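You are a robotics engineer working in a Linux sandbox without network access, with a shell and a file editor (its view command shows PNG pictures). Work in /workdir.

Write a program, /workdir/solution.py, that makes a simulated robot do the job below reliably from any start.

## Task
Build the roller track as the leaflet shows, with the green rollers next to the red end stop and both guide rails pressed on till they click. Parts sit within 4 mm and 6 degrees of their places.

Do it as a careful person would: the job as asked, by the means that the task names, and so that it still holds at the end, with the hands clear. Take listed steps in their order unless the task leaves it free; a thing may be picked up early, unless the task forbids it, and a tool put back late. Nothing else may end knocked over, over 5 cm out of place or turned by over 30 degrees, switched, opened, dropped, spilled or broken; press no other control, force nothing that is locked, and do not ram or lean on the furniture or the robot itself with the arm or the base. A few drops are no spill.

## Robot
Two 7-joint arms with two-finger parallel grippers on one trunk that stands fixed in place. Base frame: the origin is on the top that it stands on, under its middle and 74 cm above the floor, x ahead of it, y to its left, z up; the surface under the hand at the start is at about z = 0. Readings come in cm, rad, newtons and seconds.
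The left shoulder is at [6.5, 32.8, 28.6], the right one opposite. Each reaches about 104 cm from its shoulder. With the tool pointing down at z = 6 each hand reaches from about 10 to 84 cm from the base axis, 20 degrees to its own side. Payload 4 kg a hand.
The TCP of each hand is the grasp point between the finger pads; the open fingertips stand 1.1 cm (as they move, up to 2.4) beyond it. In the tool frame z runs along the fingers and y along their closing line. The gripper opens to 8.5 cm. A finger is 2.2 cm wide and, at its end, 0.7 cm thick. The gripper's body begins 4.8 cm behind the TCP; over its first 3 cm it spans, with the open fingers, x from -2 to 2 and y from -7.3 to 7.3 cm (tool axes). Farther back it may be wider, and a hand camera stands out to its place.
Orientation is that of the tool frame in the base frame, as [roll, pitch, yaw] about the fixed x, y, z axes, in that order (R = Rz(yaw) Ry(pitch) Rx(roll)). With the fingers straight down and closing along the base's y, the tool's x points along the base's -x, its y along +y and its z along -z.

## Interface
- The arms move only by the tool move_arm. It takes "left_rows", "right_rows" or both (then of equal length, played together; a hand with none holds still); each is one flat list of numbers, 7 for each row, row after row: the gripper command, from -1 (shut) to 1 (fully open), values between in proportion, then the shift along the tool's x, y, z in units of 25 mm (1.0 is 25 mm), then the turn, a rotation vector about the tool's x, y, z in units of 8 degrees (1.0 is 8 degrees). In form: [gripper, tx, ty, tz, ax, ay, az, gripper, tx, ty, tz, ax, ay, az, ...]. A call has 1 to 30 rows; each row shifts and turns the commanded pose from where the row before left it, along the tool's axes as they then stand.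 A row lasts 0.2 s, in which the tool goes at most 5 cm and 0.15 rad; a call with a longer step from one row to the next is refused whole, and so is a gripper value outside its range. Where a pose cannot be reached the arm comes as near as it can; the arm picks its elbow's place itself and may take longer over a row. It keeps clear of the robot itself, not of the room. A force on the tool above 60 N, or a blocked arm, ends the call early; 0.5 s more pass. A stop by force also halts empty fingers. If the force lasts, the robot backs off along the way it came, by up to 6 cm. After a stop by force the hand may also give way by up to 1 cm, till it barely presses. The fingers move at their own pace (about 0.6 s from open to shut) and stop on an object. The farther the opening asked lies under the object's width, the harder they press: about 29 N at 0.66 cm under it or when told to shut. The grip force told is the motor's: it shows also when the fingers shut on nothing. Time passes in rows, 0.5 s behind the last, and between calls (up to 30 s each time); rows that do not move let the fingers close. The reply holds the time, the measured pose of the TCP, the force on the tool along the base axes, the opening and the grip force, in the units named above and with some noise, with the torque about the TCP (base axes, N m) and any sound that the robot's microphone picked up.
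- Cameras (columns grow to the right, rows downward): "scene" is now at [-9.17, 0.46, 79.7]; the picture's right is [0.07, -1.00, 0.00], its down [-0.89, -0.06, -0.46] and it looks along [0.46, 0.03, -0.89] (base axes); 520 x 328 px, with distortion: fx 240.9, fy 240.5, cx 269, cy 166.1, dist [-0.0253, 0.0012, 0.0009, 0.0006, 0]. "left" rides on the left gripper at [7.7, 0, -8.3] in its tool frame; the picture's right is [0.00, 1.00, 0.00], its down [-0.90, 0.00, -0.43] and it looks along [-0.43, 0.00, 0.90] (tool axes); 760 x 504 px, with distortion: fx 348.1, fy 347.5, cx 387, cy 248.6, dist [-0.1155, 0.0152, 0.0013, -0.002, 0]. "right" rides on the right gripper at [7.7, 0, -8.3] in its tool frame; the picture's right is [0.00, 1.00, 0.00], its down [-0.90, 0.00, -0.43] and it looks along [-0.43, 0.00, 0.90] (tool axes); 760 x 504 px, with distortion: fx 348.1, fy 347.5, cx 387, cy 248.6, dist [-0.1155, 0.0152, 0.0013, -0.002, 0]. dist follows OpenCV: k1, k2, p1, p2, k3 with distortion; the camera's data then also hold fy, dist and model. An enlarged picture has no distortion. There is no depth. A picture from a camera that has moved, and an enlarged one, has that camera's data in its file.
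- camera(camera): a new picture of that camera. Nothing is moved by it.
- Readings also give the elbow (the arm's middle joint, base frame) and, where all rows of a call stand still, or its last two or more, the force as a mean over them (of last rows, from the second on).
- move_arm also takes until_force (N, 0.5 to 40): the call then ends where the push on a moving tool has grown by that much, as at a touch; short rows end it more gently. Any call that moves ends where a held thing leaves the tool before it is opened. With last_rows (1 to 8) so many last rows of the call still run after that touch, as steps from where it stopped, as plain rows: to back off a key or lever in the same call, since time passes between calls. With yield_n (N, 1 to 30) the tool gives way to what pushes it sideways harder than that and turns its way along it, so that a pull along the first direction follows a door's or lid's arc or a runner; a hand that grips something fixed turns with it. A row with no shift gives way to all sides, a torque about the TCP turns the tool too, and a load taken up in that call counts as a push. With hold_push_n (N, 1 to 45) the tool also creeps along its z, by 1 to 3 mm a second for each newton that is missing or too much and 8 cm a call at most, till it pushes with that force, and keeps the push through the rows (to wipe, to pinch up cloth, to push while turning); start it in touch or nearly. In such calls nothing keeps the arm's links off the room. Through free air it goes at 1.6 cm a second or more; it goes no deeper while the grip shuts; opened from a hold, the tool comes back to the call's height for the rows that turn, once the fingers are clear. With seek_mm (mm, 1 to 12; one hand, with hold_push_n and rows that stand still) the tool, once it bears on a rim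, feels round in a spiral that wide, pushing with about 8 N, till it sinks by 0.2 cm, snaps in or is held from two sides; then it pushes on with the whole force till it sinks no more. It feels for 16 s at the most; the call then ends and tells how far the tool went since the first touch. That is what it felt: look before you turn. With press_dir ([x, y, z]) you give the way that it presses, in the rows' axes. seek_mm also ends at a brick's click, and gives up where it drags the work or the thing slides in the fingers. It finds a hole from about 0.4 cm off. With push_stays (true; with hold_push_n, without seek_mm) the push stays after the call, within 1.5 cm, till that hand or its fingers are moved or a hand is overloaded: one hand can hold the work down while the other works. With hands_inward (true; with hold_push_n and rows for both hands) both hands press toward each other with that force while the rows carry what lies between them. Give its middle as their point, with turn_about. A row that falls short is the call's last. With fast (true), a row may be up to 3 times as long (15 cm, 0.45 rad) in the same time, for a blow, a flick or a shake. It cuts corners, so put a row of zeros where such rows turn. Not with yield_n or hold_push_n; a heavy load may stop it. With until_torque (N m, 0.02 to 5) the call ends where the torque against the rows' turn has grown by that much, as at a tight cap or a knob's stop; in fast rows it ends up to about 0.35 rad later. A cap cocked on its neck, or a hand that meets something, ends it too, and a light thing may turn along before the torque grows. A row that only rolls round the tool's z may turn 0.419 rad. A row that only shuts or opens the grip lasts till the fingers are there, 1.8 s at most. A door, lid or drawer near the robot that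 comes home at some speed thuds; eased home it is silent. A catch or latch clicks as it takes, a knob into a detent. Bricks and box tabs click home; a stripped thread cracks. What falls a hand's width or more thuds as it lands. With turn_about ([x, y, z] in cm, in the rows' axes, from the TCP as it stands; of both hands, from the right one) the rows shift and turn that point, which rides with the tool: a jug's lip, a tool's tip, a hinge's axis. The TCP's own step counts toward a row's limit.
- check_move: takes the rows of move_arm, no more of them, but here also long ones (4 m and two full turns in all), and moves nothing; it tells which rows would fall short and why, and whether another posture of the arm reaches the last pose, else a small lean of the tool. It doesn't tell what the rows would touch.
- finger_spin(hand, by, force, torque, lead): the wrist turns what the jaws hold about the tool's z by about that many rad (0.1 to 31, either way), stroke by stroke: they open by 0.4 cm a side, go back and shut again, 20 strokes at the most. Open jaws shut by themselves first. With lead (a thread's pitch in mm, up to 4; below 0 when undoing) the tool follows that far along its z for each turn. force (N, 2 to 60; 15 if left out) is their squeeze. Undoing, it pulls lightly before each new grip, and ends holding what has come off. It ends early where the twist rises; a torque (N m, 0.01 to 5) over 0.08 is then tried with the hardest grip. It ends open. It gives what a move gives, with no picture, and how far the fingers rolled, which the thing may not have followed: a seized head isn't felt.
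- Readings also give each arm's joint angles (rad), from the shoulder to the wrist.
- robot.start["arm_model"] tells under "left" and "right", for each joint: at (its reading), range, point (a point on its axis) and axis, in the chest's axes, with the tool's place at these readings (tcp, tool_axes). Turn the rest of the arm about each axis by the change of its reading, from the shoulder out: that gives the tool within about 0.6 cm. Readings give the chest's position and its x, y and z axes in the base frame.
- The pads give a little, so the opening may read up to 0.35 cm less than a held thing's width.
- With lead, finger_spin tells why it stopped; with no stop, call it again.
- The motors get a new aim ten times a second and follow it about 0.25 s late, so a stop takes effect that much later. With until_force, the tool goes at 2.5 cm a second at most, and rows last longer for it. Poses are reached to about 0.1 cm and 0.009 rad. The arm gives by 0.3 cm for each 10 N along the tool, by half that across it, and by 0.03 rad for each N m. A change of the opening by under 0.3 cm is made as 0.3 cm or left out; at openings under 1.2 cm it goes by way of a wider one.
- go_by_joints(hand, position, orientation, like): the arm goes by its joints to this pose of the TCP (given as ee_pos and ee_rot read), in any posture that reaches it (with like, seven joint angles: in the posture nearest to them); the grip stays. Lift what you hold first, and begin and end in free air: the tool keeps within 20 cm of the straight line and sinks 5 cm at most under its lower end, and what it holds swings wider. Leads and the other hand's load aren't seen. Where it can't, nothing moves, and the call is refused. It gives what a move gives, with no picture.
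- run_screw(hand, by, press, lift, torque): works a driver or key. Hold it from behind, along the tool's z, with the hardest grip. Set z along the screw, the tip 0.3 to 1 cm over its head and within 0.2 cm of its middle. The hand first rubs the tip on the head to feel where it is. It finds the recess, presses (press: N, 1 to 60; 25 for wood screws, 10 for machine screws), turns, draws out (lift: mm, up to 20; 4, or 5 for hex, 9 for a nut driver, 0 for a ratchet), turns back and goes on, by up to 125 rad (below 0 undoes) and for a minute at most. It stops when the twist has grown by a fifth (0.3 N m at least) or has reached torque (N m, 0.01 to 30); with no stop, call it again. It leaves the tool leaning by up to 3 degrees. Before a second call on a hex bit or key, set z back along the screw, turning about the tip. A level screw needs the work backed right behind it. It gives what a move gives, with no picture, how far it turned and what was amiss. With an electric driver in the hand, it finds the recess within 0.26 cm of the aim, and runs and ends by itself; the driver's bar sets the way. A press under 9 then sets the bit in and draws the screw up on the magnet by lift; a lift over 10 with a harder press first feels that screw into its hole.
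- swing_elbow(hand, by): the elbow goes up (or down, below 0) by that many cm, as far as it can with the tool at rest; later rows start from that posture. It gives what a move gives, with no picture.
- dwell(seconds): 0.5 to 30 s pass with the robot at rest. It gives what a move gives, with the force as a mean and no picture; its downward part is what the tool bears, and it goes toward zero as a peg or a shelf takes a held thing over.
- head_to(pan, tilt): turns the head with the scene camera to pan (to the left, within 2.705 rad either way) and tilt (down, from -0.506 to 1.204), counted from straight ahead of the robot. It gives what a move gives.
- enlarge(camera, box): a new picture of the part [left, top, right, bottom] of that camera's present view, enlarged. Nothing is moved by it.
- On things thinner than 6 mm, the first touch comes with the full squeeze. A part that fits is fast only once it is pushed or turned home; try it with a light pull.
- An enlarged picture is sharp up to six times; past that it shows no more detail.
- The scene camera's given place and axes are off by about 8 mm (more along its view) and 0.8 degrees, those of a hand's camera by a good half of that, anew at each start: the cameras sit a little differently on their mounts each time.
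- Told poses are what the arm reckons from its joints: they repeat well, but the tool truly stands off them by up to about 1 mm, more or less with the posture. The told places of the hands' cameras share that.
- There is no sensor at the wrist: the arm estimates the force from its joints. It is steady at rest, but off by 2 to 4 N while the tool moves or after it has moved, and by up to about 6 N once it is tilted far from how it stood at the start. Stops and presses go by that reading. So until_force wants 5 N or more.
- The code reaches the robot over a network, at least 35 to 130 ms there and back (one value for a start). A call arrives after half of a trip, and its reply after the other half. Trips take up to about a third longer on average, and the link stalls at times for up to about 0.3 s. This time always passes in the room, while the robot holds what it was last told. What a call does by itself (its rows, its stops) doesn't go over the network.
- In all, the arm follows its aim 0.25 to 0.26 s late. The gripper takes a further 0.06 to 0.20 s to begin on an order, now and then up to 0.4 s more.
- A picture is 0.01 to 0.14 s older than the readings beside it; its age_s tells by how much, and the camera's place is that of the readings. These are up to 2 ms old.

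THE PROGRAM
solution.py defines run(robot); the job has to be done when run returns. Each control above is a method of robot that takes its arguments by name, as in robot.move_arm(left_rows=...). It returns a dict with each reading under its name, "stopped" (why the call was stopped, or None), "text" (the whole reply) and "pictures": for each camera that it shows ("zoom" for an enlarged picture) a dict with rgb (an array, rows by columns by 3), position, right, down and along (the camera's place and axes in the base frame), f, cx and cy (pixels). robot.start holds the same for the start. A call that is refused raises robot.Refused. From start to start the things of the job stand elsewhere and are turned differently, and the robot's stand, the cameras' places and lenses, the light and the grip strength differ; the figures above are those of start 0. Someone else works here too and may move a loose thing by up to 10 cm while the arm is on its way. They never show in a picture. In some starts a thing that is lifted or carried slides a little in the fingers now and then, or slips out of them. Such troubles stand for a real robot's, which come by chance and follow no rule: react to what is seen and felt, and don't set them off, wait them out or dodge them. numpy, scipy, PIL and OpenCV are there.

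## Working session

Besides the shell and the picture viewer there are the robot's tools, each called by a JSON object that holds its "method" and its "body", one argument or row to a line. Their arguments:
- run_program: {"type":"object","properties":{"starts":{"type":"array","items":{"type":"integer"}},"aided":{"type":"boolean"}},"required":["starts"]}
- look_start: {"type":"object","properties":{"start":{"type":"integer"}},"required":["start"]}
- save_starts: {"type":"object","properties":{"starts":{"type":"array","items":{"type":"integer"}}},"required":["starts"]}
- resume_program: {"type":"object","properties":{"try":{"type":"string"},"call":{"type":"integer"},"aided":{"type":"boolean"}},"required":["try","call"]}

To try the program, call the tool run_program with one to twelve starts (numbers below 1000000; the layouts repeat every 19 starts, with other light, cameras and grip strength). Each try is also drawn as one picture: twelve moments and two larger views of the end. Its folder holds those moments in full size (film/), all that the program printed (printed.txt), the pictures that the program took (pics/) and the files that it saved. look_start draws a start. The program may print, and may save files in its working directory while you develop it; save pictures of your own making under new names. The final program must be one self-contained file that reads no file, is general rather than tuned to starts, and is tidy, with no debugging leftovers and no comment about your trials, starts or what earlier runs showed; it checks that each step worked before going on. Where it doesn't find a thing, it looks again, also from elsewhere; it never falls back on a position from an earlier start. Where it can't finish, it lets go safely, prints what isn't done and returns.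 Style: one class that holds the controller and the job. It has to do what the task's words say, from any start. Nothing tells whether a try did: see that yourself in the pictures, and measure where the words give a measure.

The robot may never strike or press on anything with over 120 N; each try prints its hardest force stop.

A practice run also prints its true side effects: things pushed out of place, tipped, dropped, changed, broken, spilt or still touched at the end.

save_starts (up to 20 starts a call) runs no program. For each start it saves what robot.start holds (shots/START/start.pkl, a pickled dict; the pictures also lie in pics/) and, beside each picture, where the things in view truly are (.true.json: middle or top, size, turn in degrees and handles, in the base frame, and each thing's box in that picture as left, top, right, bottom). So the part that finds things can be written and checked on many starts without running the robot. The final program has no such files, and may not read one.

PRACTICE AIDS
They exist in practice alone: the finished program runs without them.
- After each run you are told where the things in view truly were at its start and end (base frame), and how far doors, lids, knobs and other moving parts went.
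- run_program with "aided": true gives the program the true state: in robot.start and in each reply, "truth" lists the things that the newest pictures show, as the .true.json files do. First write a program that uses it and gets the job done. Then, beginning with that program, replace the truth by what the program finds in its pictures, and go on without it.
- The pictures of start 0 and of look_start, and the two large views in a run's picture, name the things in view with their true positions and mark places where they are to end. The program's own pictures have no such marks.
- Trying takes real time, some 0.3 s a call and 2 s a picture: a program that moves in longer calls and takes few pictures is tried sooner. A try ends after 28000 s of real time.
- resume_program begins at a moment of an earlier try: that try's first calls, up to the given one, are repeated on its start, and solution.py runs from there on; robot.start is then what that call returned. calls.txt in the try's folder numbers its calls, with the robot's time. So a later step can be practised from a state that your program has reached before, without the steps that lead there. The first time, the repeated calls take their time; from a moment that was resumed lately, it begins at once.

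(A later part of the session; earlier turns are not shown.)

```bash
cd /workdir && sed -n 330,800p solution.py
```

```text
    k1, k2, p1, p2, k3 = view.dist
    gain = 1 + square * (k1 + square * (k2 + square * k3))
    bent = np.stack([x * gain + 2 * p1 * x * y + p2 * (square + 2 * x * x),
                     y * gain + 2 * p2 * x * y + p1 * (square + 2 * y * y)], -1)
    return np.clip(bent * view.focal + view.centre, -1e4, 1e4)


def sample(image, pixels):
    """An image's values at a grid of pixels; zero outside of it."""
    pixels = pixels.astype(np.float32)
    return cv2.remap(image, pixels[..., 0], pixels[..., 1], cv2.INTER_LINEAR)


def tones(image):
    """Per pixel, the logarithms of red to green, of blue to green and of green itself."""
    red, green, blue = np.moveaxis(np.log(image + 8), -1, 0)
    return np.stack([red - green, blue - green, green], -1)


def coolness(tone):
    return 0.76 * tone[..., 1] - 0.65 * tone[..., 0]


def typical(samples, tone):
    """The middle tone of those samples whose hue is near that of a tone."""
    near = norm(samples[..., :2] - tone[:2], axis=-1) < 0.09
    return np.median(np.vstack([samples[near], [tone] * 300]), axis=0)


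def colour_maps(tone, board):
    """How much each pixel looks like each kind of part, judged against the board's tone."""
    a, b, brightness = np.moveaxis(tone - board, -1, 0)
    cool = coolness(tone - board)
    green = ramp(-a - b, 0.4, 0.65) * ramp(-a, 0.25, 0.45)
    blue = ramp(cool, 0.38, 0.52) * ramp(b, 0.15, 0.3)
    yellow = ramp(-a - b, 0.2, 0.35) * ramp(a, -0.45, -0.35) * ramp(-b, 0, 0.1)
    bleached = ramp(tone[..., 2], 5.4, 5.5) * ramp(-tone[..., 1], 0.08, 0.2) * (1 - green)
    maps = {'stop': ramp(a, 0.42, 0.62), 'green': green, 'frame': blue, 'rail': np.maximum(yellow, bleached),
            'steel': ramp(cool, 0.08, 0.2) * (1 - green) * (1 - blue * ramp(-brightness, -0.4, 0))}
    return {kind: values.astype(np.float32) for kind, values in maps.items()}


def edge_field(image):
    """Per pixel, twice the angle of the colour gradient, as a vector that is long at an edge."""
    gx = cv2.Sobel(image, cv2.CV_32F, 1, 0) / 8
    gy = cv2.Sobel(image, cv2.CV_32F, 0, 1) / 8
    field = np.dstack([(gx * gx - gy * gy).sum(2), 2 * (gx * gy).sum(2)])
    field = cv2.GaussianBlur(field, (0, 0), 0.8)
    return cv2.GaussianBlur(field / (norm(field, axis=2, keepdims=True) + 25), (0, 0), 1.2)


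def find_edges(image, pixels, normals, radius):
    """Per pixel, the shift along its normal to the likeliest edge, and that edge's strength."""
    steps = np.arange(-radius - 1.5, radius + 1.51, 0.5)
    across = pixels[:, None] + steps[None, :, None] * normals[:, None]
    along = (normals[:, ::-1] * [1, -1])[:, None]
    profile = sum(sample(image, across + shift * along) for shift in (-1.5, 0, 1.5)) / 3
    slope = norm(profile[:, 2:] - profile[:, :-2], axis=2)
    inner = slope[:, 1:-1]
    peak = (inner >= slope[:, :-2]) & (inner > slope[:, 2:])
    merit = peak * np.sqrt(inner) * np.exp(-0.5 * (steps[2:-2] / (0.8 * radius)) ** 2)
    best, row = merit.argmax(1), np.arange(len(pixels))
    before, top, after = (slope[row, best + k] for k in range(3))
    fine = 0.25 * np.clip((before - after) / np.minimum(before - 2 * top + after, -1e-6), -1, 1)
    return steps[best + 2] + fine, top * peak.any(1)


class RollerTrackJob:
    """The controller of the two arms and their cameras, and the job that it does."""

    def __init__(self, robot):
        self.robot = robot
        self.state = robot.start
        self.heard = []
        self.aim = {hand: self.tool(hand) for hand in HANDS}
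        self.opening = {hand: FULL_OPENING for hand in HANDS}
        self.told_mount = {hand: inv(self.tool(hand)) @ self.camera_pose(robot.start['pictures'][hand])
                           for hand in HANDS}
        self.mount = dict(self.told_mount)
        self.board = {}         # the board's tone, as each camera shows it
        self.frame = {}         # the frame's pose, as each hand measures it
        self.loose = []         # (kind, pose) of the parts last seen lying about
        self.fitted = {}        # step number -> (kind, pose in the frame's axes)
        self.clicked = set()    # the steps whose rail has clicked
        self.held = None        # the hand, kind, stance and pose in the tool's axes of the part in the fingers
        self.bad_grips = []     # the places of the TCP at which the fingers did not get round a part
        self.misses = []        # the places at which a part was expected and not found
        self.trouble = None     # the y of the working hand at the last setback
        self.parked = set()

    # ------------------------------------------------------------------ motion

    def call(self, control, **arguments):
        self.state = getattr(self.robot, control)(**arguments)
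        self.heard += re.findall(r'heard: (.*)', self.state['text'])

    def tool(self, hand):
        """The measured pose of a hand's TCP."""
        roll, pitch, yaw = np.degrees(self.state[hand + '_ee_rot'])
        return pose(self.state[hand + '_ee_pos'], yaw, pitch, roll)

    def move(self, hand, target, step=4.0, rest=0, **options):
        """Moves straight to target and rests there for some rows; gives why it was stopped, or None."""
        start = self.aim[hand]
        shift, turn = start[:3, :3].T @ (target[:3, 3] - start[:3, 3]), turn_between(start, target)
        count = int(max(1, np.ceil(norm(shift) / step), np.ceil(norm(turn) / 0.13)))
        grip = 2 * self.opening[hand] / FULL_OPENING - 1
        rows = [[grip, *Rotation.from_rotvec(-turn * row / count).apply(shift) / count / 2.5,
                 *turn / count / np.radians(8)] for row in range(count)] + [[grip] + [0] * 6] * rest
        for first in range(0, len(rows), 30):
            self.call('move_arm', **{hand + '_rows': np.ravel(rows[first:first + 30]).tolist()}, **options)
            if 'out of reach' in self.state['text']:
                self.aim[hand] = self.tool(hand)
                return 'out of reach'
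            if self.state['stopped']:
                self.aim[hand] = self.tool(hand)
                if norm(turn) < 1e-6:
                    self.aim[hand][:3, :3] = start[:3, :3]
                return self.state['stopped']
        self.aim[hand] = target
        return None

    def go(self, hand, target, **options):
        """A move that has to arrive."""
        stopped = self.move(hand, target, **options)
        if stopped:
            raise RuntimeError(f'the {hand} hand was stopped: {stopped}')

    def set_opening(self, hand, opening):
        self.opening[hand] = opening
        self.move(hand, self.aim[hand])

    def settle(self, hand, target, point=(0, 0, 0)):
        """Goes to target and corrects what the arm misses by, at a point of the tool."""
        point = np.array(point, float)
        self.go(hand, target)
        for _ in range(4):
            tool = self.tool(hand)
            turn = turn_between(tool, target)
            miss = carry(target, point) - carry(tool, point)
            if norm(turn) > 0.011 or abs(turn[2]) > 0.0055 or norm(miss) > 0.3:
                self.aim[hand] = tool
                self.go(hand, target)
            elif norm(miss[:2]) > 0.06:
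                self.go(hand, pose(miss) @ self.aim[hand])
            else:
                return
        if norm(self.tool(hand)[:3, 3] - target[:3, 3]) > 0.5:
            raise RuntimeError(f'the {hand} hand does not reach its pose')

    def lift(self, hand, height):
        """Straight up till the TCP is at least this high."""
        if self.aim[hand][2, 3] < height - 0.1:
            self.go(hand, raised(self.aim[hand], height - self.aim[hand][2, 3]))

    def lower(self, hand, depth, step=0.4):
        """Straight down, ending at a touch; gives whether it touched."""
        return bool(self.move(hand, raised(self.aim[hand], -depth), step=step, until_force=TOUCH))

    def swing_to(self, hand, target):
        """Goes to target by the joints, and ends with the elbow up."""
        yaw, pitch, roll = Rotation.from_matrix(target[:3, :3]).as_euler('ZYX')
        self.call('go_by_joints', hand=hand, position=target[:3, 3].tolist(), orientation=[roll, pitch, yaw],
                  like=np.radians(posture(hand, target)).tolist())
        self.aim[hand] = self.tool(hand) if self.state['stopped'] else target
        if self.state['stopped']:
            raise RuntimeError(f'the {hand} hand was stopped: {self.state["stopped"]}')

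    def roll_to(self, hand, target):
        """Goes straight to a near pose of another tilt, in stages that keep the elbow up."""
        start = self.aim[hand]
        turn = turn_between(start, target)
        count = int(norm(turn) / 0.35) + 1
        for share in np.arange(1, count + 1) / count:
            shift = share * (target[:3, 3] - start[:3, 3])
            self.swing_to(hand, pose(shift) @ start @ twist(np.r_[0, 0, 0, share * turn]))

    def unroll(self, hand, shift=(0, 0, 0)):
        """Turns a hand that is rolled to point sideways till it points down, and shifts it meanwhile."""
        tool = self.aim[hand]
        if abs(tool[2, 1]) > 0.5:
            self.roll_to(hand, pose(shift) @ tool @ pose(roll=np.degrees(np.arctan2(tool[2, 1], -tool[2, 2]))))

    def travel(self, hand, target):
        """Goes through free air in short stages, the wrist turning the way that is open to it."""
        self.unroll(hand)
        start = self.aim[hand]
        change = posture(hand, target) - posture(hand, start)
        swing = -SIDE[hand] * (change[0] + change[6])
        swing += wrap(heading(target) - heading(start) - swing)
        shift = target[:3, 3] - start[:3, 3]
        level = pose(yaw=-heading(start)) @ start
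        lean = turn_between(level, pose(yaw=-heading(target)) @ target)
        count = int(max(1, np.ceil(norm(shift) / 16), np.ceil(abs(swing) / 100)))
        for share in np.arange(1, count + 1) / count:
            stage = pose(yaw=heading(start) + share * swing) @ level @ twist(np.r_[0, 0, 0, share * lean])
            stage[:3, 3] = start[:3, 3] + share * shift
            try:
                self.swing_to(hand, stage)
            except self.robot.Refused:
                self.go(hand, stage)

    def raise_elbows(self):
        """Brings both arms, from whatever posture, to the one with the elbow up, and out of the head's view."""
        for hand in HANDS:
            self.lift(hand, 28)
            self.call('swing_elbow', hand=hand, by=25)
            bearing = -SIDE[hand] * posture(hand, self.aim[hand])[0]
            self.swing_to(hand, pose(self.aim[hand][:3, 3], bearing + 60 * SIDE[hand]) @ DOWN)
            self.park(hand)

    def park(self, hand):
        if hand not in self.parked:
            self.lift(hand, TRANSIT + 3)
            self.travel(hand, pose((40, 44 * SIDE[hand], 26), 90 * SIDE[hand]) @ DOWN)
            self.parked.add(hand)

    def visit(self, hand, target):
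        """Takes an empty hand over everything to target, with the other hand out of the way."""
        self.park(other_than(hand))
        self.parked.discard(hand)
        self.lift(hand, TRANSIT)
        self.travel(hand, raised(target, max(TRANSIT - target[2, 3], 0)))
        if target[2, 3] < TRANSIT and self.move(hand, target, step=1.0, until_force=TOUCH + 3):
            raise RuntimeError(f'something is in the way of the {hand} hand')

    # ------------------------------------------------------------------ vision

    @staticmethod
    def camera_pose(picture):
        result = pose(picture['position'])
        axes = np.array([picture['right'], picture['down'], picture['along']], float).T
        result[:3, :3] = Rotation.from_matrix(axes).as_matrix()
        return result

    def make_view(self, picture, camera):
        image = cv2.GaussianBlur(picture['rgb'].astype(np.float32), (0, 0), 0.7)
        view = SimpleNamespace(
            camera=camera, image=image, pose=self.camera_pose(picture),
            dist=np.array(picture.get('dist', np.zeros(5))),
            focal=np.array([picture['f'], picture.get('fy', picture['f'])]),
            centre=np.array([picture['cx'], picture['cy']]) - 0.5,
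            clear=np.zeros(image.shape[:2], np.float32))
        view.clear[4:-4, 4:-4] = 1
        if camera in HANDS:
            view.tool = self.tool(camera)
            view.pose = view.tool @ self.mount[camera]
            for hull in gripper_hulls(self.state[camera + '_opening']):
                corners = project(view, carry(inv(self.mount[camera]), hull))
                cv2.fillConvexPoly(view.clear, cv2.convexHull(np.round(corners).astype(np.int32)), 0)
        view.field = edge_field(image) * view.clear[..., None]
        tone = tones(image)
        if camera not in self.board:
            self.board[camera] = self.board_tone(view, tone)
        view.colour = colour_maps(tone, typical(tone, self.board[camera]))
        return view

    @staticmethod
    def board_tone(view, tone):
        """The tone of the brown board in a wide view: the warmest one that covers much of the work place."""
        plane = np.stack(np.broadcast_arrays(*np.ogrid[18:48:0.4, -36:36:0.4], BOARD_THICKNESS), -1)
        pixels = project(view, carry(inv(view.pose), plane))
        samples = sample(tone, pixels)[sample(view.clear, pixels) > 0.99]
        if len(samples) < 1000:
            raise RuntimeError(f'the {view.camera} camera does not see the work place')
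        by_warmth = samples[np.argsort(coolness(samples))]
        return typical(samples, np.median(by_warmth[len(samples) // 5:2 * len(samples) // 5], axis=0))

    def look(self, camera):
        return self.make_view(self.robot.camera(camera=camera)['pictures'][camera], camera)

    @staticmethod
    def detect(view, kind, height, around=(38, 0), span=(34, 66), least=0.36):
        """Rough poses of the parts of a kind that lie with their middle at a height, best first."""
        cell = 0.3
        xs, ys = (np.arange(mid - reach, mid + reach, cell) for mid, reach in zip(around, span))
        plane = np.stack(np.broadcast_arrays(xs[:, None], ys[None], height), -1)
        pixels = project(view, carry(inv(view.pose), plane))
        plan = sample((view.colour[kind] - 0.5) * view.clear, pixels)
        length, width = HALF[kind][:2]
        ticks = np.arange(-int((length + 4) / cell), int((length + 4) / cell) + 1) * cell
        best, best_yaw = np.full(plan.shape, -1.0), np.zeros(plan.shape)
        for yaw in np.arange(0, 180, 2.0 if length > 10 else 5.0):
            cos, sin = np.cos(np.radians(yaw)), np.sin(np.radians(yaw))
            u = np.abs(ticks[:, None] * cos + ticks[None] * sin) - length
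            v = np.abs(ticks[None] * cos - ticks[:, None] * sin) - width
            outside = np.maximum(u, v)
            body, rim = outside < 0, (outside > 0.7) & (outside < 1.7)
            if kind == 'frame':
                body &= (u > -2.4) | (v > -1.4)
                rim = (outside > 1.5) & (outside < 3) | (u < -4) & (v < -3) & (v > -4.5)
            kernel = (body / body.sum() - rim / rim.sum()).astype(np.float32)
            score = cv2.filter2D(plan, -1, kernel, borderType=cv2.BORDER_CONSTANT)
            best_yaw[score > best] = yaw
            best = np.maximum(best, score)
        found = []
        while best.max() > least and len(found) < 8:
            i, j = np.unravel_index(best.argmax(), best.shape)
            found.append(pose((xs[i], ys[j], height), best_yaw[i, j]))
            nearby = np.abs(carry(inv(found[-1]), plane))
            best[(nearby[..., 0] < length + 3) & (nearby[..., 1] < width + 1.5)] = -1
        return found

    @staticmethod
    def visible_edges(view, kind, local, covers):
        """The edges in sight of a part at the pose local in the camera's axes, with their normals."""
        edges = edges_of(kind, inv(local)[:3, 3])
        points = carry(local, edges[:, :3])
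        pixels = project(view, points)
        along = project(view, carry(local, edges[:, :3] + 0.02 * edges[:, 3:])) - pixels
        length = norm(along, axis=1)
        seen = (points[:, 2] > 1) & (length > 0.02) & (sample(view.clear, pixels[None])[0] > 0.99)
        for other, place in covers:
            into = inv(place) @ view.pose
            seen &= ~hidden(into[:3, 3], carry(into, points), solids(other) * 1.03)
        return edges[seen], (along[seen] / length[seen, None])[:, ::-1] * [1, -1]

    def scan(self, views, kind, place, ranges, covers=(), about=None):
        """The pose near place whose edges match best; ranges maps a twist's axis to (reach, step)."""
        about = levelled(place) if about is None else about
        axes = [np.arange(-round(reach / step), round(reach / step) + 1) * step
                for reach, step in (ranges.get(axis, (0, 1)) for axis in range(6))]
        grid = np.array(list(itertools.product(*axes)), float)
        turns = Rotation.from_rotvec(-grid[:, 3:]).as_matrix()
        score = -1e-3 * norm(grid, axis=1)
        for view in views:
            edges, normals = self.visible_edges(view, kind, inv(view.pose) @ place, covers)
            if len(edges) >= 10:
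                points = carry(inv(about) @ place, edges[:, :3]) @ turns + grid[:, None, :3]
                pixels = project(view, carry(inv(view.pose) @ about, points).astype(np.float32))
                doubled = np.stack([normals[:, 0] ** 2 - normals[:, 1] ** 2, 2 * normals.prod(1)], 1)
                score += (sample(view.field, pixels) * doubled).sum((1, 2))
        return twisted(place, about, grid[score.argmax()])

    def adjust(self, terms, spread, radii, start=0.0):
        """Fits unknowns of a given prior spread to the edges in the pictures.

        A term is (view, kind, covers, a function from the unknowns to the part's pose in the
        camera's axes). Gives the unknowns and the share of the edges that match at the end:
        that of the lengthwise or that of the crosswise edges, whichever is less. For a roller,
        whose round outline is often faint, the better of the two counts a little as well.
        """
        values, prior, share = np.zeros(len(spread)) + start, 1 / np.square(spread), 0.0
        for radius in radii:
            matches, hits, lengthwise = [], [], []
            for view, kind, covers, local in terms:
                edges, normals = self.visible_edges(view, kind, local(values), covers)
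                if len(edges) < 10:
                    continue
                points = edges[:, :3]
                pixels = project(view, carry(local(values), points))
                shift, strength = find_edges(view.image, pixels, normals, radius)
                matches.append((view, local, points, pixels + shift[:, None] * normals,
                                normals * ramp(strength, 2, 8)[:, None]))
                hits += list((np.abs(shift) < 1.2) & (strength > 3.5))
                lengthwise += list(np.abs(edges[:, 3]) > 0.999)
            if not matches:
                return values, 0.0

            def misses(trial):
                return np.concatenate([((project(view, carry(local(trial), points)) - targets) * weights).sum(1)
                                       for view, local, points, targets, weights in matches])

            for _ in range(2):
                error = misses(values)
                slopes = np.array([(misses(values + step) - error) / 1e-5 for step in 1e-5 * np.eye(len(values))])
                weighted = slopes / (1 + (3 * error / radius) ** 2)
                values = values - np.linalg.solve(weighted @ slopes.T + np.diag(prior),
                                                  weighted @ error + prior * values)
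            worse, better = sorted(np.sum(hits & group) / max(group.sum(), 14)
                                   for group in (np.array(lengthwise), ~np.array(lengthwise)))
            share = worse + (0.3 * (better - worse) if kind in ROLLERS else 0)
        return values, share

    def fit(self, views, kind, place, spread, covers=(), radii=(4, 3, 2, 1.5), about=None):
        """A part's pose refined on its edges, and the share of them that match."""
        about = levelled(place) if about is None else about

        def local(values, view):
            return inv(view.pose) @ twisted(place, about, values)

        values, share = self.adjust([(view, kind, covers, partial(local, view=view)) for view in views], spread, radii)
        return twisted(place, about, values), share

    @staticmethod
    def colour_share(view, kind, place):
        """How much of a part's upper side has the part's colour, of what is in sight."""
        across = np.cross(place[:3, 0], (0, 0, 1)) * HALF[kind][1]
        top = spine(kind, place) + [0, 0, 0.6 * np.abs(place[2, 1:3]) @ HALF[kind][1:]]
        pixels = project(view, carry(inv(view.pose), np.array([top + side * across for side in (-0.7, 0, 0.7)])))
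        clear = sample(view.clear, pixels)
        return (sample(view.colour[kind], pixels) * clear).sum() / max(clear.sum(), 12)

    def covers(self, hand, frame=False):
        """The fitted parts, and the frame if asked, as things that can hide an edge."""
        things = [(kind, self.frame[hand] @ seat) for kind, seat in self.fitted.values()]
        return things + [('frame', self.frame[hand])] * frame

    def convincing(self, views, kind, place, share):
        return share > LIKELY and max(self.colour_share(view, kind, place) for view in views) > 0.35

    # ------------------------------------------------------------------ finding things

    def find_frame(self):
        """The frame's rough pose, from the head's camera."""
        for pan, tilt in ((0, 1.05), (0.5, 1.0), (-0.5, 1.0), (0, 0.8)):
            self.call('head_to', pan=pan, tilt=tilt)
            self.board.pop('scene', None)
            found = self.detect(self.look('scene'), 'frame', BOARD_THICKNESS + SLOT_FLOOR)
            if found:
                return raised(found[0], -SLOT_FLOOR)
        raise RuntimeError('the frame is not to be seen')

    def calibrate(self, hand, rough):
        """Measures the frame, and how the hand's camera sits on its mount, from several sides."""
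        views = []
        self.board.pop(hand, None)
        bearing = -SIDE[hand] * posture(hand, pose(rough[:3, 3]) @ DOWN)[0]
        for turn, height in ((70, 21), (70, 14), (160, 14), (250, 14), (250, 21)):
            self.visit(hand, pose(rough[:3, 3] + [0, 0, height], bearing + SIDE[hand] * turn) @ DOWN)
            views.append(self.look(hand))
        self.mount[hand], self.frame[hand] = self.solve_mount(hand, views, rough)

    def solve_mount(self, hand, views, rough):
        """The camera's pose on the tool and the frame's pose that agree with all the views."""
        glimpses = [self.glimpse_frame(view, raised(place, -SLOT_FLOOR), 4.5) for view in (views[0], views[-1])
                    for place in self.detect(view, 'frame', rough[2, 3] + SLOT_FLOOR, rough[:2, 3], (10, 10), 0.1)[:1]]
        if not glimpses:
            raise RuntimeError(f'the {hand} camera does not find the frame')
        first = max(glimpses, key=lambda glimpse: glimpse[1])[0]
        glimpses = [self.glimpse_frame(view, first, 1.8) for view in views]
        corners = np.array(list(itertools.product((-10, 10), (-7, 7), (3,))))
        spread = np.array([0.4, 0.4, 0.6, 0.01, 0.01, 0.01, 1, 1, 0.01, 0.002, 0.002, 0.03])
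        fits = []
        for turn in EITHER_WAY:
            level = pose((*first[:2, 3], rough[2, 3]), heading(first)) @ turn

            def local(values, view):
                return inv(view.tool @ self.told_mount[hand] @ twist(values[:6])) @ level @ twist(values[6:])

            def misses(values):
                seen = [(carry(local(values, view), corners) - carry(inv(view.pose) @ place @ turn, corners)) * share
                        for view, (place, share) in zip(views, glimpses)]
                return np.r_[np.ravel(seen), 0.05 * values / spread]

            start = least_squares(misses, np.zeros(12), loss='soft_l1', f_scale=0.1, x_scale=spread).x
            values, share = self.adjust([(view, 'frame', (), partial(local, view=view)) for view in views],
                                        spread, (6, 4, 3, 2, 1.5), start)
            fits.append((share, self.told_mount[hand] @ twist(values[:6]), level @ twist(values[6:])))
        share, mount, frame = max(fits, key=lambda fit: fit[0])
        if share < 0.55:
            raise RuntimeError(f'the {hand} camera does not measure the frame well')
        return mount, frame

    def glimpse_frame(self, view, place, reach):
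        """The frame's pose in one picture, and the share of its edges that match."""
        ranges = {0: (reach, 0.3), 1: (1.8, 0.2), 2: (0.8, 0.8), 5: (reach / 60, 0.0175)}
        place = self.scan([view], 'frame', place, ranges)
        return self.fit([view], 'frame', place, (1, 1, 1, 0.03, 0.03, 0.1), radii=(8, 6, 4, 3, 2))

    def trace(self, views, kind, place, reach):
        """A part that lies near place, only shifted and turned, and the share of its edges that match."""
        covers = self.covers(views[0].camera, frame=True)
        along = {0: (1.6 * reach, 0.15)}
        starts = [self.scan(views, kind, place, ranges, covers)
                  for ranges in (along, {**along, 1: (reach, 0.12), 5: (0.06 * reach, 0.012)})]
        return max((self.fit(views, kind, start, (1, 1, 0.05, 0.003, 0.003, 0.1), covers) for start in starts),
                   key=lambda fit: fit[1])

    def trace_fallen(self, views, kind, rough):
        """Poses, with their shares, of a part seen at rough that may lie on things, tilted or on its side."""
```

```bash
cd /workdir && sed -n 800,1320p solution.py
```

```text
        """Poses, with their shares, of a part seen at rough that may lie on things, tilted or on its side."""
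        hand, eye, length = views[0].camera, views[0].pose[:3, 3], HALF[kind][0]
        covers, floor = self.covers(hand, frame=True), self.frame[hand][2, 3]
        ray = (rough[:3, 3] - eye) / (rough[2, 3] - eye[2])
        for roll, height, rise in itertools.product((0,) if kind in ROLLERS else (0, 90, 45, -45),
                                                    (1.4, 3, 4.6, 6.2), (0, -2, 2, -4.5, 4.5)):
            place = lying(eye + ray * (floor + height - eye[2]), rough[:3, 0] + ray * rise / length, roll)
            if place[2, 3] - half_height(kind, place) < floor - 1.2:
                continue
            place = self.scan(views[:1], kind, place, {0: (3, 0.2), 1: (1.2, 0.15), 5: (0.09, 0.015)}, covers)
            place = self.scan(views, kind, place, {0: (1, 0.2), 2: (1.2, 0.2), 4: (1.2 / length, 0.2 / length)},
                              covers, facing(place, eye))
            askew = roll % 90 != 0
            place, share = self.fit(views, kind, place, (1, 1, 1.5, 0.3 if askew else 0.003, 0.2, 0.2), covers,
                                    (5, 4, 3, 2, 1.5), lying(place[:3, 3], place[:3, 0]))
            sunk = floor - place[2, 3] + half_height(kind, place)
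            if sunk < BOARD_THICKNESS + 0.5 and not runs_through(kind, place, covers):
                yield place, share - 0.05 - 0.07 * (askew or kind in ROLLERS) - 0.15 * (sunk > 0.4)

    def survey(self, y, fallen=None):
        """Looks at a strip of the work place from two sides and notes the parts that lie there.

        Parts of the kind fallen are also sought in other positions than level on the board.
        """
        hand = 'left' if y > self.frame['left'][1, 3] - 5 else 'right'
        floor, views = self.frame[hand][2, 3], []
        for x, aside in ((27, -3), (39, 3)):
            self.visit(hand, pose((x, np.clip(y, -45, 40) + aside, 21), 90 * SIDE[hand]) @ DOWN)
            if self.opening[hand] < FULL_OPENING:
                self.set_opening(hand, FULL_OPENING)
            views.append(self.look(hand))
        self.loose = [(kind, place) for kind, place in self.loose if abs(place[1, 3] - y) > 8]
        for kind in filter(self.needed, NAME):
            fits = [self.trace(views, kind, rough, 1.5) for view in views
                    for rough in self.detect(view, kind, floor + HALF[kind][2], (33, y), (22, 22))
                    if not self.by_leaflet(rough)]
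            self.adopt(views, kind, [fit for fit in fits if kind != fallen or fit[1] > CLEAR])
            if kind == fallen:
                sightings = [(pair, rough) for pair in (views, views[::-1])
                             for rough in self.detect(pair[0], kind, floor + 3, (33, y), (22, 22), 0.15)]
                for pair, rough in sightings:
                    if self.lacking(kind) > 0 and not (self.by_leaflet(rough) or self.known(pair[0], kind, rough)):
                        fits += self.trace_fallen(pair, kind, rough)
                        self.adopt(views, kind, [fit for fit in fits if fit[1] > CLEAR])
                self.adopt(views, kind, fits)

    def adopt(self, views, kind, fits):
        """Notes the parts that fits show, the best first.

        Left out are a fit that runs through a better one and a weak fit at a place where nothing was found before.
        """
        hand = views[0].camera
        for place, share in sorted(fits, key=lambda fit: -fit[1]):
            clash = runs_through(kind, place, self.loose + self.covers(hand))
            disproved = share < CLEAR and any(norm(spot - place[:3, 3]) < 1.5 for spot in self.misses)
            if self.lacking(kind) > 0 and not (clash or disproved) and self.convincing(views, kind, place, share):
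                self.note(hand, kind, place)

    def by_leaflet(self, place):
        """Whether a place lies behind the frame, where the leaflet leans and shows drawn parts."""
        ahead, aside = place[:2, 3] - self.frame['left'][:2, 3]
        return ahead > HALF['frame'][0] + 1.5 and abs(aside) < 32

    def known(self, view, kind, rough):
        """Whether what a picture shows at rough is a part of the kind that has been noted before."""
        eye = view.pose[:3, 3]
        sight = carry(pose(eye), np.outer(np.linspace(0.7, 1.3, 60), rough[:3, 3] - eye))
        return any(inside(kind, place, sight).any() and abs(place[:3, 0] @ rough[:3, 0]) > 0.8
                   for other, place in self.loose + self.covers(view.camera) if other == kind)

    def note(self, hand, kind, place):
        """Takes note of a part, as fitted if it lies in a seat of its kind."""
        if kind in ROLLERS:
            place = lying(place[:3, 3], place[:3, 0])
        self.forget(place)
        for step, (other, seat) in enumerate(STEPS):
            if other == kind and abs(place[2, 2]) > 0.95 and any(self.in_seat(hand, kind, place @ turn, seat)
                                                                  for turn in EITHER_WAY):
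                self.fitted[step] = (kind, seat)
                return
        self.loose.append((kind, place))

    def forget(self, place):
        self.loose = [(kind, other) for kind, other in self.loose if norm(other[:3, 3] - place[:3, 3]) > 1.2]

    def needed(self, kind):
        return sum(other == kind and step not in self.fitted for step, (other, _) in enumerate(STEPS))

    def lacking(self, kind):
        """How many more parts of a kind the track needs than are known to lie about."""
        return self.needed(kind) - sum(other == kind for other, _ in self.loose)

    def hints(self):
        """The y of each part that the head's camera suggests and that is lacking."""
        for hand in HANDS:
            self.park(hand)
        view, frame = self.look('scene'), self.frame['left']
        for kind in NAME:
            for hint in self.detect(view, kind, frame[2, 3] + HALF[kind][2])[:self.needed(kind) + 2]:
                on_frame = (np.abs(carry(inv(frame), hint[:3, 3])[:2]) < np.add(HALF['frame'][:2], 2)).all()
                known = any(other == kind and norm(place[:3, 3] - hint[:3, 3]) < 4.5 for other, place in self.loose)
                if self.lacking(kind) > 0 and not (on_frame or known or self.by_leaflet(hint)):
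                    yield hint[1, 3]

    def search(self, kind):
        """Looks for the parts of a kind: where there was trouble, where there are hints, then all over."""
        if self.trouble is not None:
            for y in (self.trouble, self.trouble + 9, self.trouble - 9):
                if self.lacking(kind) > 0:
                    self.survey(y, fallen=kind)
            self.trouble = None
        if self.lacking(kind) > 0:
            for y in self.hints():
                self.survey(y)
        for y in (36, 22, 8, -6, -20, -34):
            if self.lacking(kind) > 0:
                self.survey(y, fallen=kind)
        if self.lacking(kind) >= max(self.needed(kind), 1):
            if not self.misses:
                raise LookupError(f'no loose {NAME[kind]} is to be found')
            self.misses.clear()
            raise RuntimeError(f'no loose {NAME[kind]} is clearly to be seen')

    # ------------------------------------------------------------------ handling parts

    def crowding(self, hand, place, tool, opening):
        """How much of the open hand would be in the way of the other things."""
        points = carry(tool, gripper_points(opening))
        blocked = points[:, 2] < min(self.frame[hand][2, 3], place[2, 3] - 0.6)
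        for other, where in self.loose + self.covers(hand, frame=True):
            if other == 'frame' or norm(where[:3, 3] - place[:3, 3]) > 1.2:
                blocked |= inside(other, where, points)
        return blocked.sum()

    def grips(self, kind):
        """Every way to take hold of a loose part of a kind, with a cost for being unusual."""
        rolls = (0, 25, -25) if kind in ROLLERS else (0, 180)
        tables = [(UPRIGHT, GRIP[kind], 0)]
        if kind in SIDE_GRIP:
            tables.append((ON_SIDE, SIDE_GRIP[kind], 30))
        for where, turn, roll, (stance, (alongs, above, leans), cost) in itertools.product(
                [place for other, place in self.loose if other == kind], EITHER_WAY, rolls, tables):
            place = where @ turn @ pose(roll=roll)
            upward = place @ stance
            fallen = where[2, 3] > self.frame['left'][2, 3] + HALF[kind][2] + 0.4
            for along, lean, play in itertools.product(alongs, leans, (1.4, 0.6)) if upward[2, 2] > 0.5 else ():
                yield SimpleNamespace(
                    kind=kind, place=place, stance=stance, opening=width_of(kind, stance) + play,
                    grip=stance @ pose((along, 0, above), pitch=lean) @ DOWN,
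                    cost=(cost + 4 * leans.index(lean) + 3 * alongs.index(along) - 2 * play
                          + 40 * abs(upward[2, 1]) - 45 * fallen))

    def plan(self, kind, seat):
        """The easiest way to bring a part to a seat."""
        ways = []
        for way in self.grips(kind):
            tool = way.place @ way.grip
            crowding = self.crowding('left', way.place, tool, way.opening)
            way.cost += 25 * (crowding > 0) + crowding + sum(15 for spot in self.bad_grips
                                                             if norm(spot - tool[:3, 3]) < 0.8)
            for hand, turn in itertools.product(HANDS, EITHER_WAY):
                goal = self.frame[hand] @ seat @ turn @ inv(way.stance) @ way.grip
                effort = strain(hand, tool) + strain(hand, goal)
                cost = (way.cost + effort + abs(wrap(heading(goal) - heading(tool))) / 45 + 3 * (hand in self.parked)
                        + 12 * (SIDE[hand] * (way.place[1, 3] - self.frame[hand][1, 3]) < 0))
                if effort < 100:
                    ways.append((cost, way, hand, seat @ turn))
        if not ways:
            self.loose = [(other, place) for other, place in self.loose if other != kind]
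            raise RuntimeError(f'the {NAME[kind]} lies out of reach')
        _, way, way.hand, way.seat = min(ways, key=lambda entry: entry[0])
        return way

    def still_there(self, hand, kind, place, reach):
        """The pose of the part that the hand is about to take; clear edges will do where glare hides its colour."""
        views = [self.look(hand)]
        seen, share = self.trace(views, kind, place, reach)
        if share < CLEAR and not self.convincing(views, kind, seen, share + 0.05):
            self.misses.append(place[:3, 3])
            raise RuntimeError(f'the {NAME[kind]} is not where it was')
        return seen

    def take(self, way):
        """Picks up a part as planned and lifts it over everything."""
        hand, kind, place = way.hand, way.kind, way.place
        hover = way.stance @ raised(inv(way.stance) @ way.grip, 7.5)
        self.forget(place)
        self.visit(hand, place @ hover)
        self.set_opening(hand, way.opening)
        place = self.still_there(hand, kind, place, 1.0)
        self.settle(hand, place @ hover)
        self.move(hand, self.aim[hand] @ inv(hover) @ way.grip, step=0.5, until_force=TOUCH)
        place = self.still_there(hand, kind, place, 0.5)
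        if norm((inv(self.tool(hand)) @ place @ way.grip)[:3, 3]) > 0.45:
            self.bad_grips.append((place @ way.grip)[:3, 3])
            self.nudge(hand, kind, place, way.opening)
            raise RuntimeError(f'the fingers do not get round the {NAME[kind]}')
        self.grasp(hand, kind, place, way.stance)
        self.lift(hand, self.tool(hand)[2, 3] + self.skyline(kind) - place[2, 3] + half_height(kind, place))
        self.measure_held()

    def nudge(self, hand, kind, place, opening):
        """Drags a part with the shut fingertips toward the side that has more room."""
        level = levelled(place)
        _, side = min((self.crowding(hand, place, level @ pose((0, 2 * side, 1.5)) @ DOWN, opening), side)
                      for side in (-1, 1))
        top = HALF[kind][1] if kind in ROLLERS else np.abs(place[2, 1:3]) @ HALF[kind][1:]
        self.lift(hand, TRANSIT - 2)
        self.set_opening(hand, 0.0)
        self.visit(hand, level @ pose((0, -0.3 * side, top + fingertip(0) + 2)) @ DOWN)
        if self.lower(hand, 3):
            self.move(hand, level @ pose((0, 3 * side, -0.2)) @ inv(level) @ self.aim[hand], step=1.0)

    def skyline(self, kind):
        """The height at which a carried part's underside passes over everything."""
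        floor = self.frame['left'][2, 3]
        tops = [place[2, 3] + half_height(other, place) for other, place in self.loose + self.covers('left')]
        return max(tops + [floor + PIN_TOP]) + 0.4 + 0.1 * HALF[kind][0]

    def grasp(self, hand, kind, place, stance):
        """Shuts the fingers on a part, which squares it between them."""
        self.set_opening(hand, 0.0)
        local = inv(self.tool(hand)) @ place @ stance
        squared = pose(local[:3, 3] * [1, 0, 1], pitch=np.degrees(np.arctan2(-local[2, 0], local[0, 0])))
        self.held = SimpleNamespace(hand=hand, kind=kind, stance=stance, place=squared @ inv(stance))
        self.check_grip()

    def check_grip(self):
        held = self.held
        if abs(self.state[held.hand + '_opening'] - width_of(held.kind, held.stance) + 0.1) > 0.35:
            self.held = None
            raise RuntimeError(f'the {NAME[held.kind]} is not in the fingers')

    def measure_held(self):
        """Measures how the part sits in the fingers, where it may have slid; gives the picture."""
        self.check_grip()
        held = self.held
        view = self.look(held.hand)
        slipped = {0: (2.0, 0.1), 2: (1.2, 0.2), 4: (0.28, 0.0175)}
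        fine = {0: (0.2, 0.1), 1: (0.2, 0.05), 2: (0.3, 0.1), 4: (0.03, 0.01)}
        fits = []
        for ranges in ({}, slipped):
            place = self.scan([view], held.kind, view.tool @ held.place, ranges, about=view.tool)
            place = self.scan([view], held.kind, place, fine, about=view.tool)
            fits.append(self.fit([view], held.kind, place, (2, 0.1, 2, 0.005, 0.5, 0.01), about=view.tool))
        place, share = fits[int(fits[1][1] > fits[0][1] + 0.02)]
        if share < 0.6:
            raise RuntimeError(f'it is not clear how the {NAME[held.kind]} sits in the fingers')
        held.place = inv(view.tool) @ place
        return view

    def refit_frame(self, view):
        """Measures the frame anew, and seeks it in the picture if it is not where it was."""
        hand, old = view.camera, self.frame[view.camera]
        held = [(self.held.kind, view.tool @ self.held.place)] if self.held else []

        def covers(frame):
            return [(kind, frame @ seat) for kind, seat in self.fitted.values()] + held

        def measure(frame):
            spread = (0.3, 0.3, 0.05, 0.001, 0.001, 0.01)
            return self.fit([view], 'frame', frame, spread, covers(frame), radii=(5, 3, 2, 1.5))

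        frame, share = measure(old)
        if share > 0.4:
            self.frame[hand] = frame
            return
        for rough in self.detect(view, 'frame', old[2, 3] + SLOT_FLOOR, old[:2, 3], (13, 13), 0.1)[:1]:
            rough = pose((*rough[:2, 3], old[2, 3]), heading(old) + wrap(heading(rough) - heading(old), 180))
            ranges = {0: (4.5, 0.2), 1: (1.8, 0.2), 5: (0.07, 0.0175)}
            frame, share = measure(self.scan([view], 'frame', rough, ranges, covers(rough)))
            if share > 0.55:
                self.frame = {key: frame @ inv(old) @ place for key, place in self.frame.items()}

    def misfit(self, hand, kind, place, seat):
        """How far the ends of a part lie beside and above their places."""
        ends = np.outer((-1, 1), (HOLE_AT.get(kind, AXLE_END), 0, 0))
        offsets = carry(place, ends) - carry(self.frame[hand] @ seat, ends)
        return norm(offsets[:, :2], axis=1).max(), offsets[:, 2].max()

    def in_seat(self, hand, kind, place, seat):
        beside, above = self.misfit(hand, kind, place, seat)
        return beside < 0.5 and above < 0.85

    def carry_over(self, place, height=0.0):
        """Carries the held part over everything till it hangs above a place, by at least this height."""
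        held = self.held
        now = self.tool(held.hand) @ held.place
        skyline = self.skyline(held.kind)
        self.lift(held.hand, self.tool(held.hand)[2, 3] + skyline - now[2, 3] + half_height(held.kind, now) - 0.3)
        height = max(height, skyline - place[2, 3] + HALF[held.kind][2])
        self.park(other_than(held.hand))
        self.travel(held.hand, raised(place, height) @ inv(held.place))

    def insert(self, seat):
        """Carries the held part over its seat and lowers it in."""
        held = self.held
        hand, kind = held.hand, held.kind
        hover = ENTRY[kind] + 0.7

        def over_seat():
            return raised(self.frame[hand] @ seat, hover) @ inv(held.place)

        self.carry_over(self.frame[hand] @ seat, hover + 1)
        self.refit_frame(self.measure_held())
        for shift in ((0, 0), (0, 0), (0.12, 0), (-0.12, 0), (0, 0.12), (0, -0.12)):
            for _ in range(4):
                target = over_seat()
                if norm(target[:2, 3] - self.aim[hand][:2, 3]) > 2.5:
                    self.carry_over(self.frame[hand] @ seat, hover + 1)
                self.settle(hand, pose((*shift, 0)) @ target, held.place[:3, 3])
                self.refit_frame(self.measure_held())
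                if self.misfit(hand, kind, raised(target @ held.place, -hover), seat)[0] < 0.08:
                    break
            self.lower(hand, hover + 0.6, step=0.25)
            self.refit_frame(self.measure_held())
            beside, above = self.misfit(hand, kind, self.tool(hand) @ held.place, seat)
            if beside < 0.4 and above < 0.9:
                return
            self.lift(hand, over_seat()[2, 3])
        raise RuntimeError(f'the {NAME[kind]} does not go into its seat')

    def let_go(self):
        held, self.held = self.held, None
        self.set_opening(held.hand, width_of(held.kind, held.stance) + 0.7)
        self.lift(held.hand, TRANSIT)

    def is_seated(self, view, kind, seat):
        """Whether a picture shows a part of the kind in a seat."""
        hand = view.camera
        covers = [(other, place) for other, place in self.covers(hand)
                  if norm(place[:3, 3] - (self.frame[hand] @ seat)[:3, 3]) > 0.1]
        fits = []
        for ranges in ({0: (0.2, 0.1), 1: (0.3, 0.1)},
                       {0: (0.4, 0.2), 1: (0.9, 0.15), 2: (1.5, 0.5), 4: (0.1, 0.1), 5: (0.1, 0.025)}):
            place = self.scan([view], kind, self.frame[hand] @ seat, ranges, covers)
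            fits.append(self.fit([view], kind, place, (0.3, 0.3, 0.2, 0.005, 0.02, 0.02), covers))
        place, share = fits[int(fits[1][1] > fits[0][1] + 0.12)]
        return self.convincing([view], kind, place, share + 0.05) and self.in_seat(hand, kind, place, seat)

    def put_down(self):
        """Sets the held part down, as it lies in the fingers, where there is room beside the frame."""
        held = self.held
        hand, kind, frame = held.hand, held.kind, self.frame[held.hand]
        laid = raised(inv(held.stance), half_height(kind, held.stance))
        play = 0.8 * (HALF['frame'][0] - HALF[kind][0])

        def drawback(place):
            room = min([5.5] + [cdist(spine(kind, place), spine(*other)).min() for other in self.loose])
            return strain(hand, place @ inv(held.place)) + abs(place[1, 3]) / 3 - 10 * room

        spots = itertools.product((0, -play, play), (-22, -18, -14, 14, 18, 22), EITHER_WAY)
        place = min((frame @ pose((x, y, 0)) @ turn @ laid for x, y, turn in spots), key=drawback)
        try:
            self.carry_over(place)
        except RuntimeError as problem:
            print('Setback:', problem)
        self.check_grip()
        self.lower(hand, self.tool(hand)[2, 3] - frame[2, 3])
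        place = self.tool(hand) @ held.place
        self.let_go()
        self.note(hand, kind, place)

    def hand_over(self):
        """Passes the held part to the other hand, turned by a quarter about its length."""
        held = self.held
        giver, taker, kind = held.hand, other_than(held.hand), held.kind
        stance, table = (UPRIGHT, GRIP) if held.stance is ON_SIDE else (ON_SIDE, SIDE_GRIP)
        self.carry_over(pose(MEETING) @ ABOUT_FACE @ inv(held.stance))
        given = pose(MEETING, roll=-90 * SIDE[giver]) @ ABOUT_FACE @ inv(held.stance)
        self.roll_to(giver, given @ inv(held.place))
        self.measure_held()
        place = (self.frame[taker] @ inv(self.frame[giver]) @ self.tool(giver) @ held.place
                 @ inv(given) @ pose(MEETING))
        grip = place @ pose((TAKEOVER_AT[kind], 0, table[kind][1])) @ DOWN
        self.set_opening(taker, width_of(kind, stance) + 2)
        self.parked.discard(taker)
        self.travel(taker, raised(grip, 8))
        self.settle(taker, raised(grip, 6))
        self.go(taker, grip, step=0.5, until_force=TOUCH + 3)
        self.grasp(taker, kind, place @ inv(stance), stance)
        self.set_opening(giver, width_of(kind, held.stance) + 1.5)
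        self.swing_to(giver, self.aim[giver] @ pose((0, 0, -6)))
        self.unroll(giver, (0, 18 * SIDE[giver], 4))
        self.park(giver)
        self.measure_held()

    # ------------------------------------------------------------------ the job

    def fit_part(self, step):
        """Brings a step's part to its seat; a part that lies on its side is only stood up."""
        kind, seat = STEPS[step]
        way = self.plan(kind, seat)
        self.take(way)
        if way.stance is ON_SIDE:
            self.hand_over()
            self.put_down()
            return
        self.insert(way.seat)
        self.let_go()
        if not self.is_seated(self.look(way.hand), kind, seat):
            raise RuntimeError(f'the {NAME[kind]} is not in its seat')
        self.fitted[step] = (kind, seat)

    def press_rail(self, step):
        """Presses on a rail's middle with shut fingers till it clicks."""
        tips = pose((0, 0, HALF['rail'][2] + fingertip(0))) @ DOWN
        _, hand, top = min(((strain(hand, top) + 5 * (hand in self.parked), hand, top) for hand in HANDS
                            for top in (self.frame[hand] @ STEPS[step][1] @ turn @ tips for turn in EITHER_WAY)),
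                           key=lambda way: way[0])
        self.visit(hand, raised(top, 5))
        self.set_opening(hand, 0.0)
        for depth in (1.8, 2.3):
            self.settle(hand, raised(top, 1.5))
            self.heard.clear()
            self.lower(hand, 2.0, step=0.25)
            if self.tool(hand)[2, 3] > top[2, 3] + 0.45:
                del self.fitted[step]
                raise RuntimeError('the guide rail stands on a pin')
            self.move(hand, raised(self.aim[hand], -depth), step=0.25, rest=4)
            self.lift(hand, top[2, 3] + 1.5)
            if any('snap' in sound or 'click' in sound for sound in self.heard):
                self.clicked.add(step)
                self.lift(hand, TRANSIT)
                return
        self.turn_over(step)
        raise RuntimeError('the guide rail did not click and has been turned over')

    def turn_over(self, step):
        """Takes a rail off its pins and lays it aside the other way up: it clicks only one way."""
        kind, seat = self.fitted.pop(step)
        self.loose = [(other, place) for other, place in self.loose if other != kind]
        self.loose.append((kind, self.frame['left'] @ seat))
        self.take(self.plan(kind, seat))
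        self.hand_over()
        self.hand_over()
        self.put_down()

    def recover(self):
        """Empties the fingers and gets the hands clear of the work."""
        if self.held:
            self.check_grip()
            self.put_down()
        for hand in HANDS:
            if self.opening[hand] == 0 and self.state[hand + '_opening'] > 0.3:
                self.set_opening(hand, min(self.state[hand + '_opening'] + 0.8, FULL_OPENING))
            self.lift(hand, TRANSIT)

    def attempt(self, action, *arguments, tries=8):
        """Does something, and tries it anew after a setback."""
        for number in range(tries):
            try:
                if number:
                    self.recover()
                return action(*arguments)
            except (RuntimeError, ValueError, self.robot.Refused) as problem:
                print('Setback:', problem)
                for hand in set(HANDS) - self.parked:
                    self.trouble = self.tool(hand)[1, 3]
        raise LookupError('it has been tried too often')

    def do_step(self, step):
        """Does what is still missing of one of the leaflet's steps."""
        kind = STEPS[step][0]
        for _ in range(3):
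            if step not in self.fitted:
                self.search(kind)
            if step not in self.fitted:
                self.fit_part(step)
        if step not in self.fitted:
            raise RuntimeError(f'the {NAME[kind]} keeps falling over')
        if kind == 'rail' and step not in self.clicked:
            self.press_rail(step)

    def inspect(self):
        """Looks the track over, from both sides if in doubt, and forgets the parts that are not in their seats."""
        doubtful = set(self.fitted)
        for hand in HANDS[::-1]:
            if doubtful:
                self.visit(hand, pose(self.frame[hand][:3, 3] + [0, 0, 21], 90 * SIDE[hand]) @ DOWN)
                self.set_opening(hand, FULL_OPENING)
                view = self.look(hand)
                self.refit_frame(view)
                doubtful = {step for step in doubtful if not self.is_seated(view, *self.fitted[step])}
        for step in doubtful:
            del self.fitted[step]
            self.trouble = self.frame['left'][1, 3]

    def build(self):
        """Measures the frame, then goes through the steps, with a check before the rails and one at the end."""
        self.attempt(self.raise_elbows, tries=2)
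        rough = self.attempt(self.find_frame, tries=2)
        for hand in HANDS:
            self.attempt(self.calibrate, hand, rough, tries=3)
        self.trouble = None
        before_rails = sum(kind != 'rail' for kind, _ in STEPS)
        for count in (before_rails, len(STEPS)):
            for step in range(count):
                self.attempt(self.do_step, step)
            self.attempt(self.inspect, tries=2)

    def withdraw(self):
        self.recover()
        for hand in HANDS:
            self.park(hand)

    def run(self):
        """Does the job. A RuntimeError is a setback that is worth another try, a LookupError a dead end."""
        for action in (self.build, partial(self.attempt, self.withdraw, tries=3)):
            try:
                action()
            except LookupError as problem:
                print('Giving up:', problem)
        missing = [f'{NAME[kind]} of step {step + 1}' for step, (kind, _) in enumerate(STEPS)
                   if step not in self.fitted or kind == 'rail' and step not in self.clicked]
        print('Not done: ' + ', '.join(missing) if missing else 'The roller track is built.')


def run(robot):
    RollerTrackJob(robot).run()
```

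```bash
cd /workdir; ls runs/038_start101; cat runs/038_start101/printed.txt; cat runs/038_start101/calls.txt | cut -c1-250 | tail -15; ls runs/038_start101/pics | tail
```

```text
calls.txt
film
film.png
pics
printed.txt
solution.py
22 55.8 s go_by_joints
23 60.8 s go_by_joints
24 62.6 s go_by_joints
25 64.4 s go_by_joints
26 66.2 s go_by_joints
27 68.0 s go_by_joints
28 68.1 s camera
29 69.5 s go_by_joints
30 69.5 s camera
31 74.9 s go_by_joints
32 74.9 s camera
33 80.3 s go_by_joints
34 80.3 s camera
35 81.7 s go_by_joints
36 81.8 s camera
036_right.json
036_right.png
038_right.json
038_right.png
041_right.json
041_right.png
044_right.json
044_right.png
046_right.json
046_right.png
```

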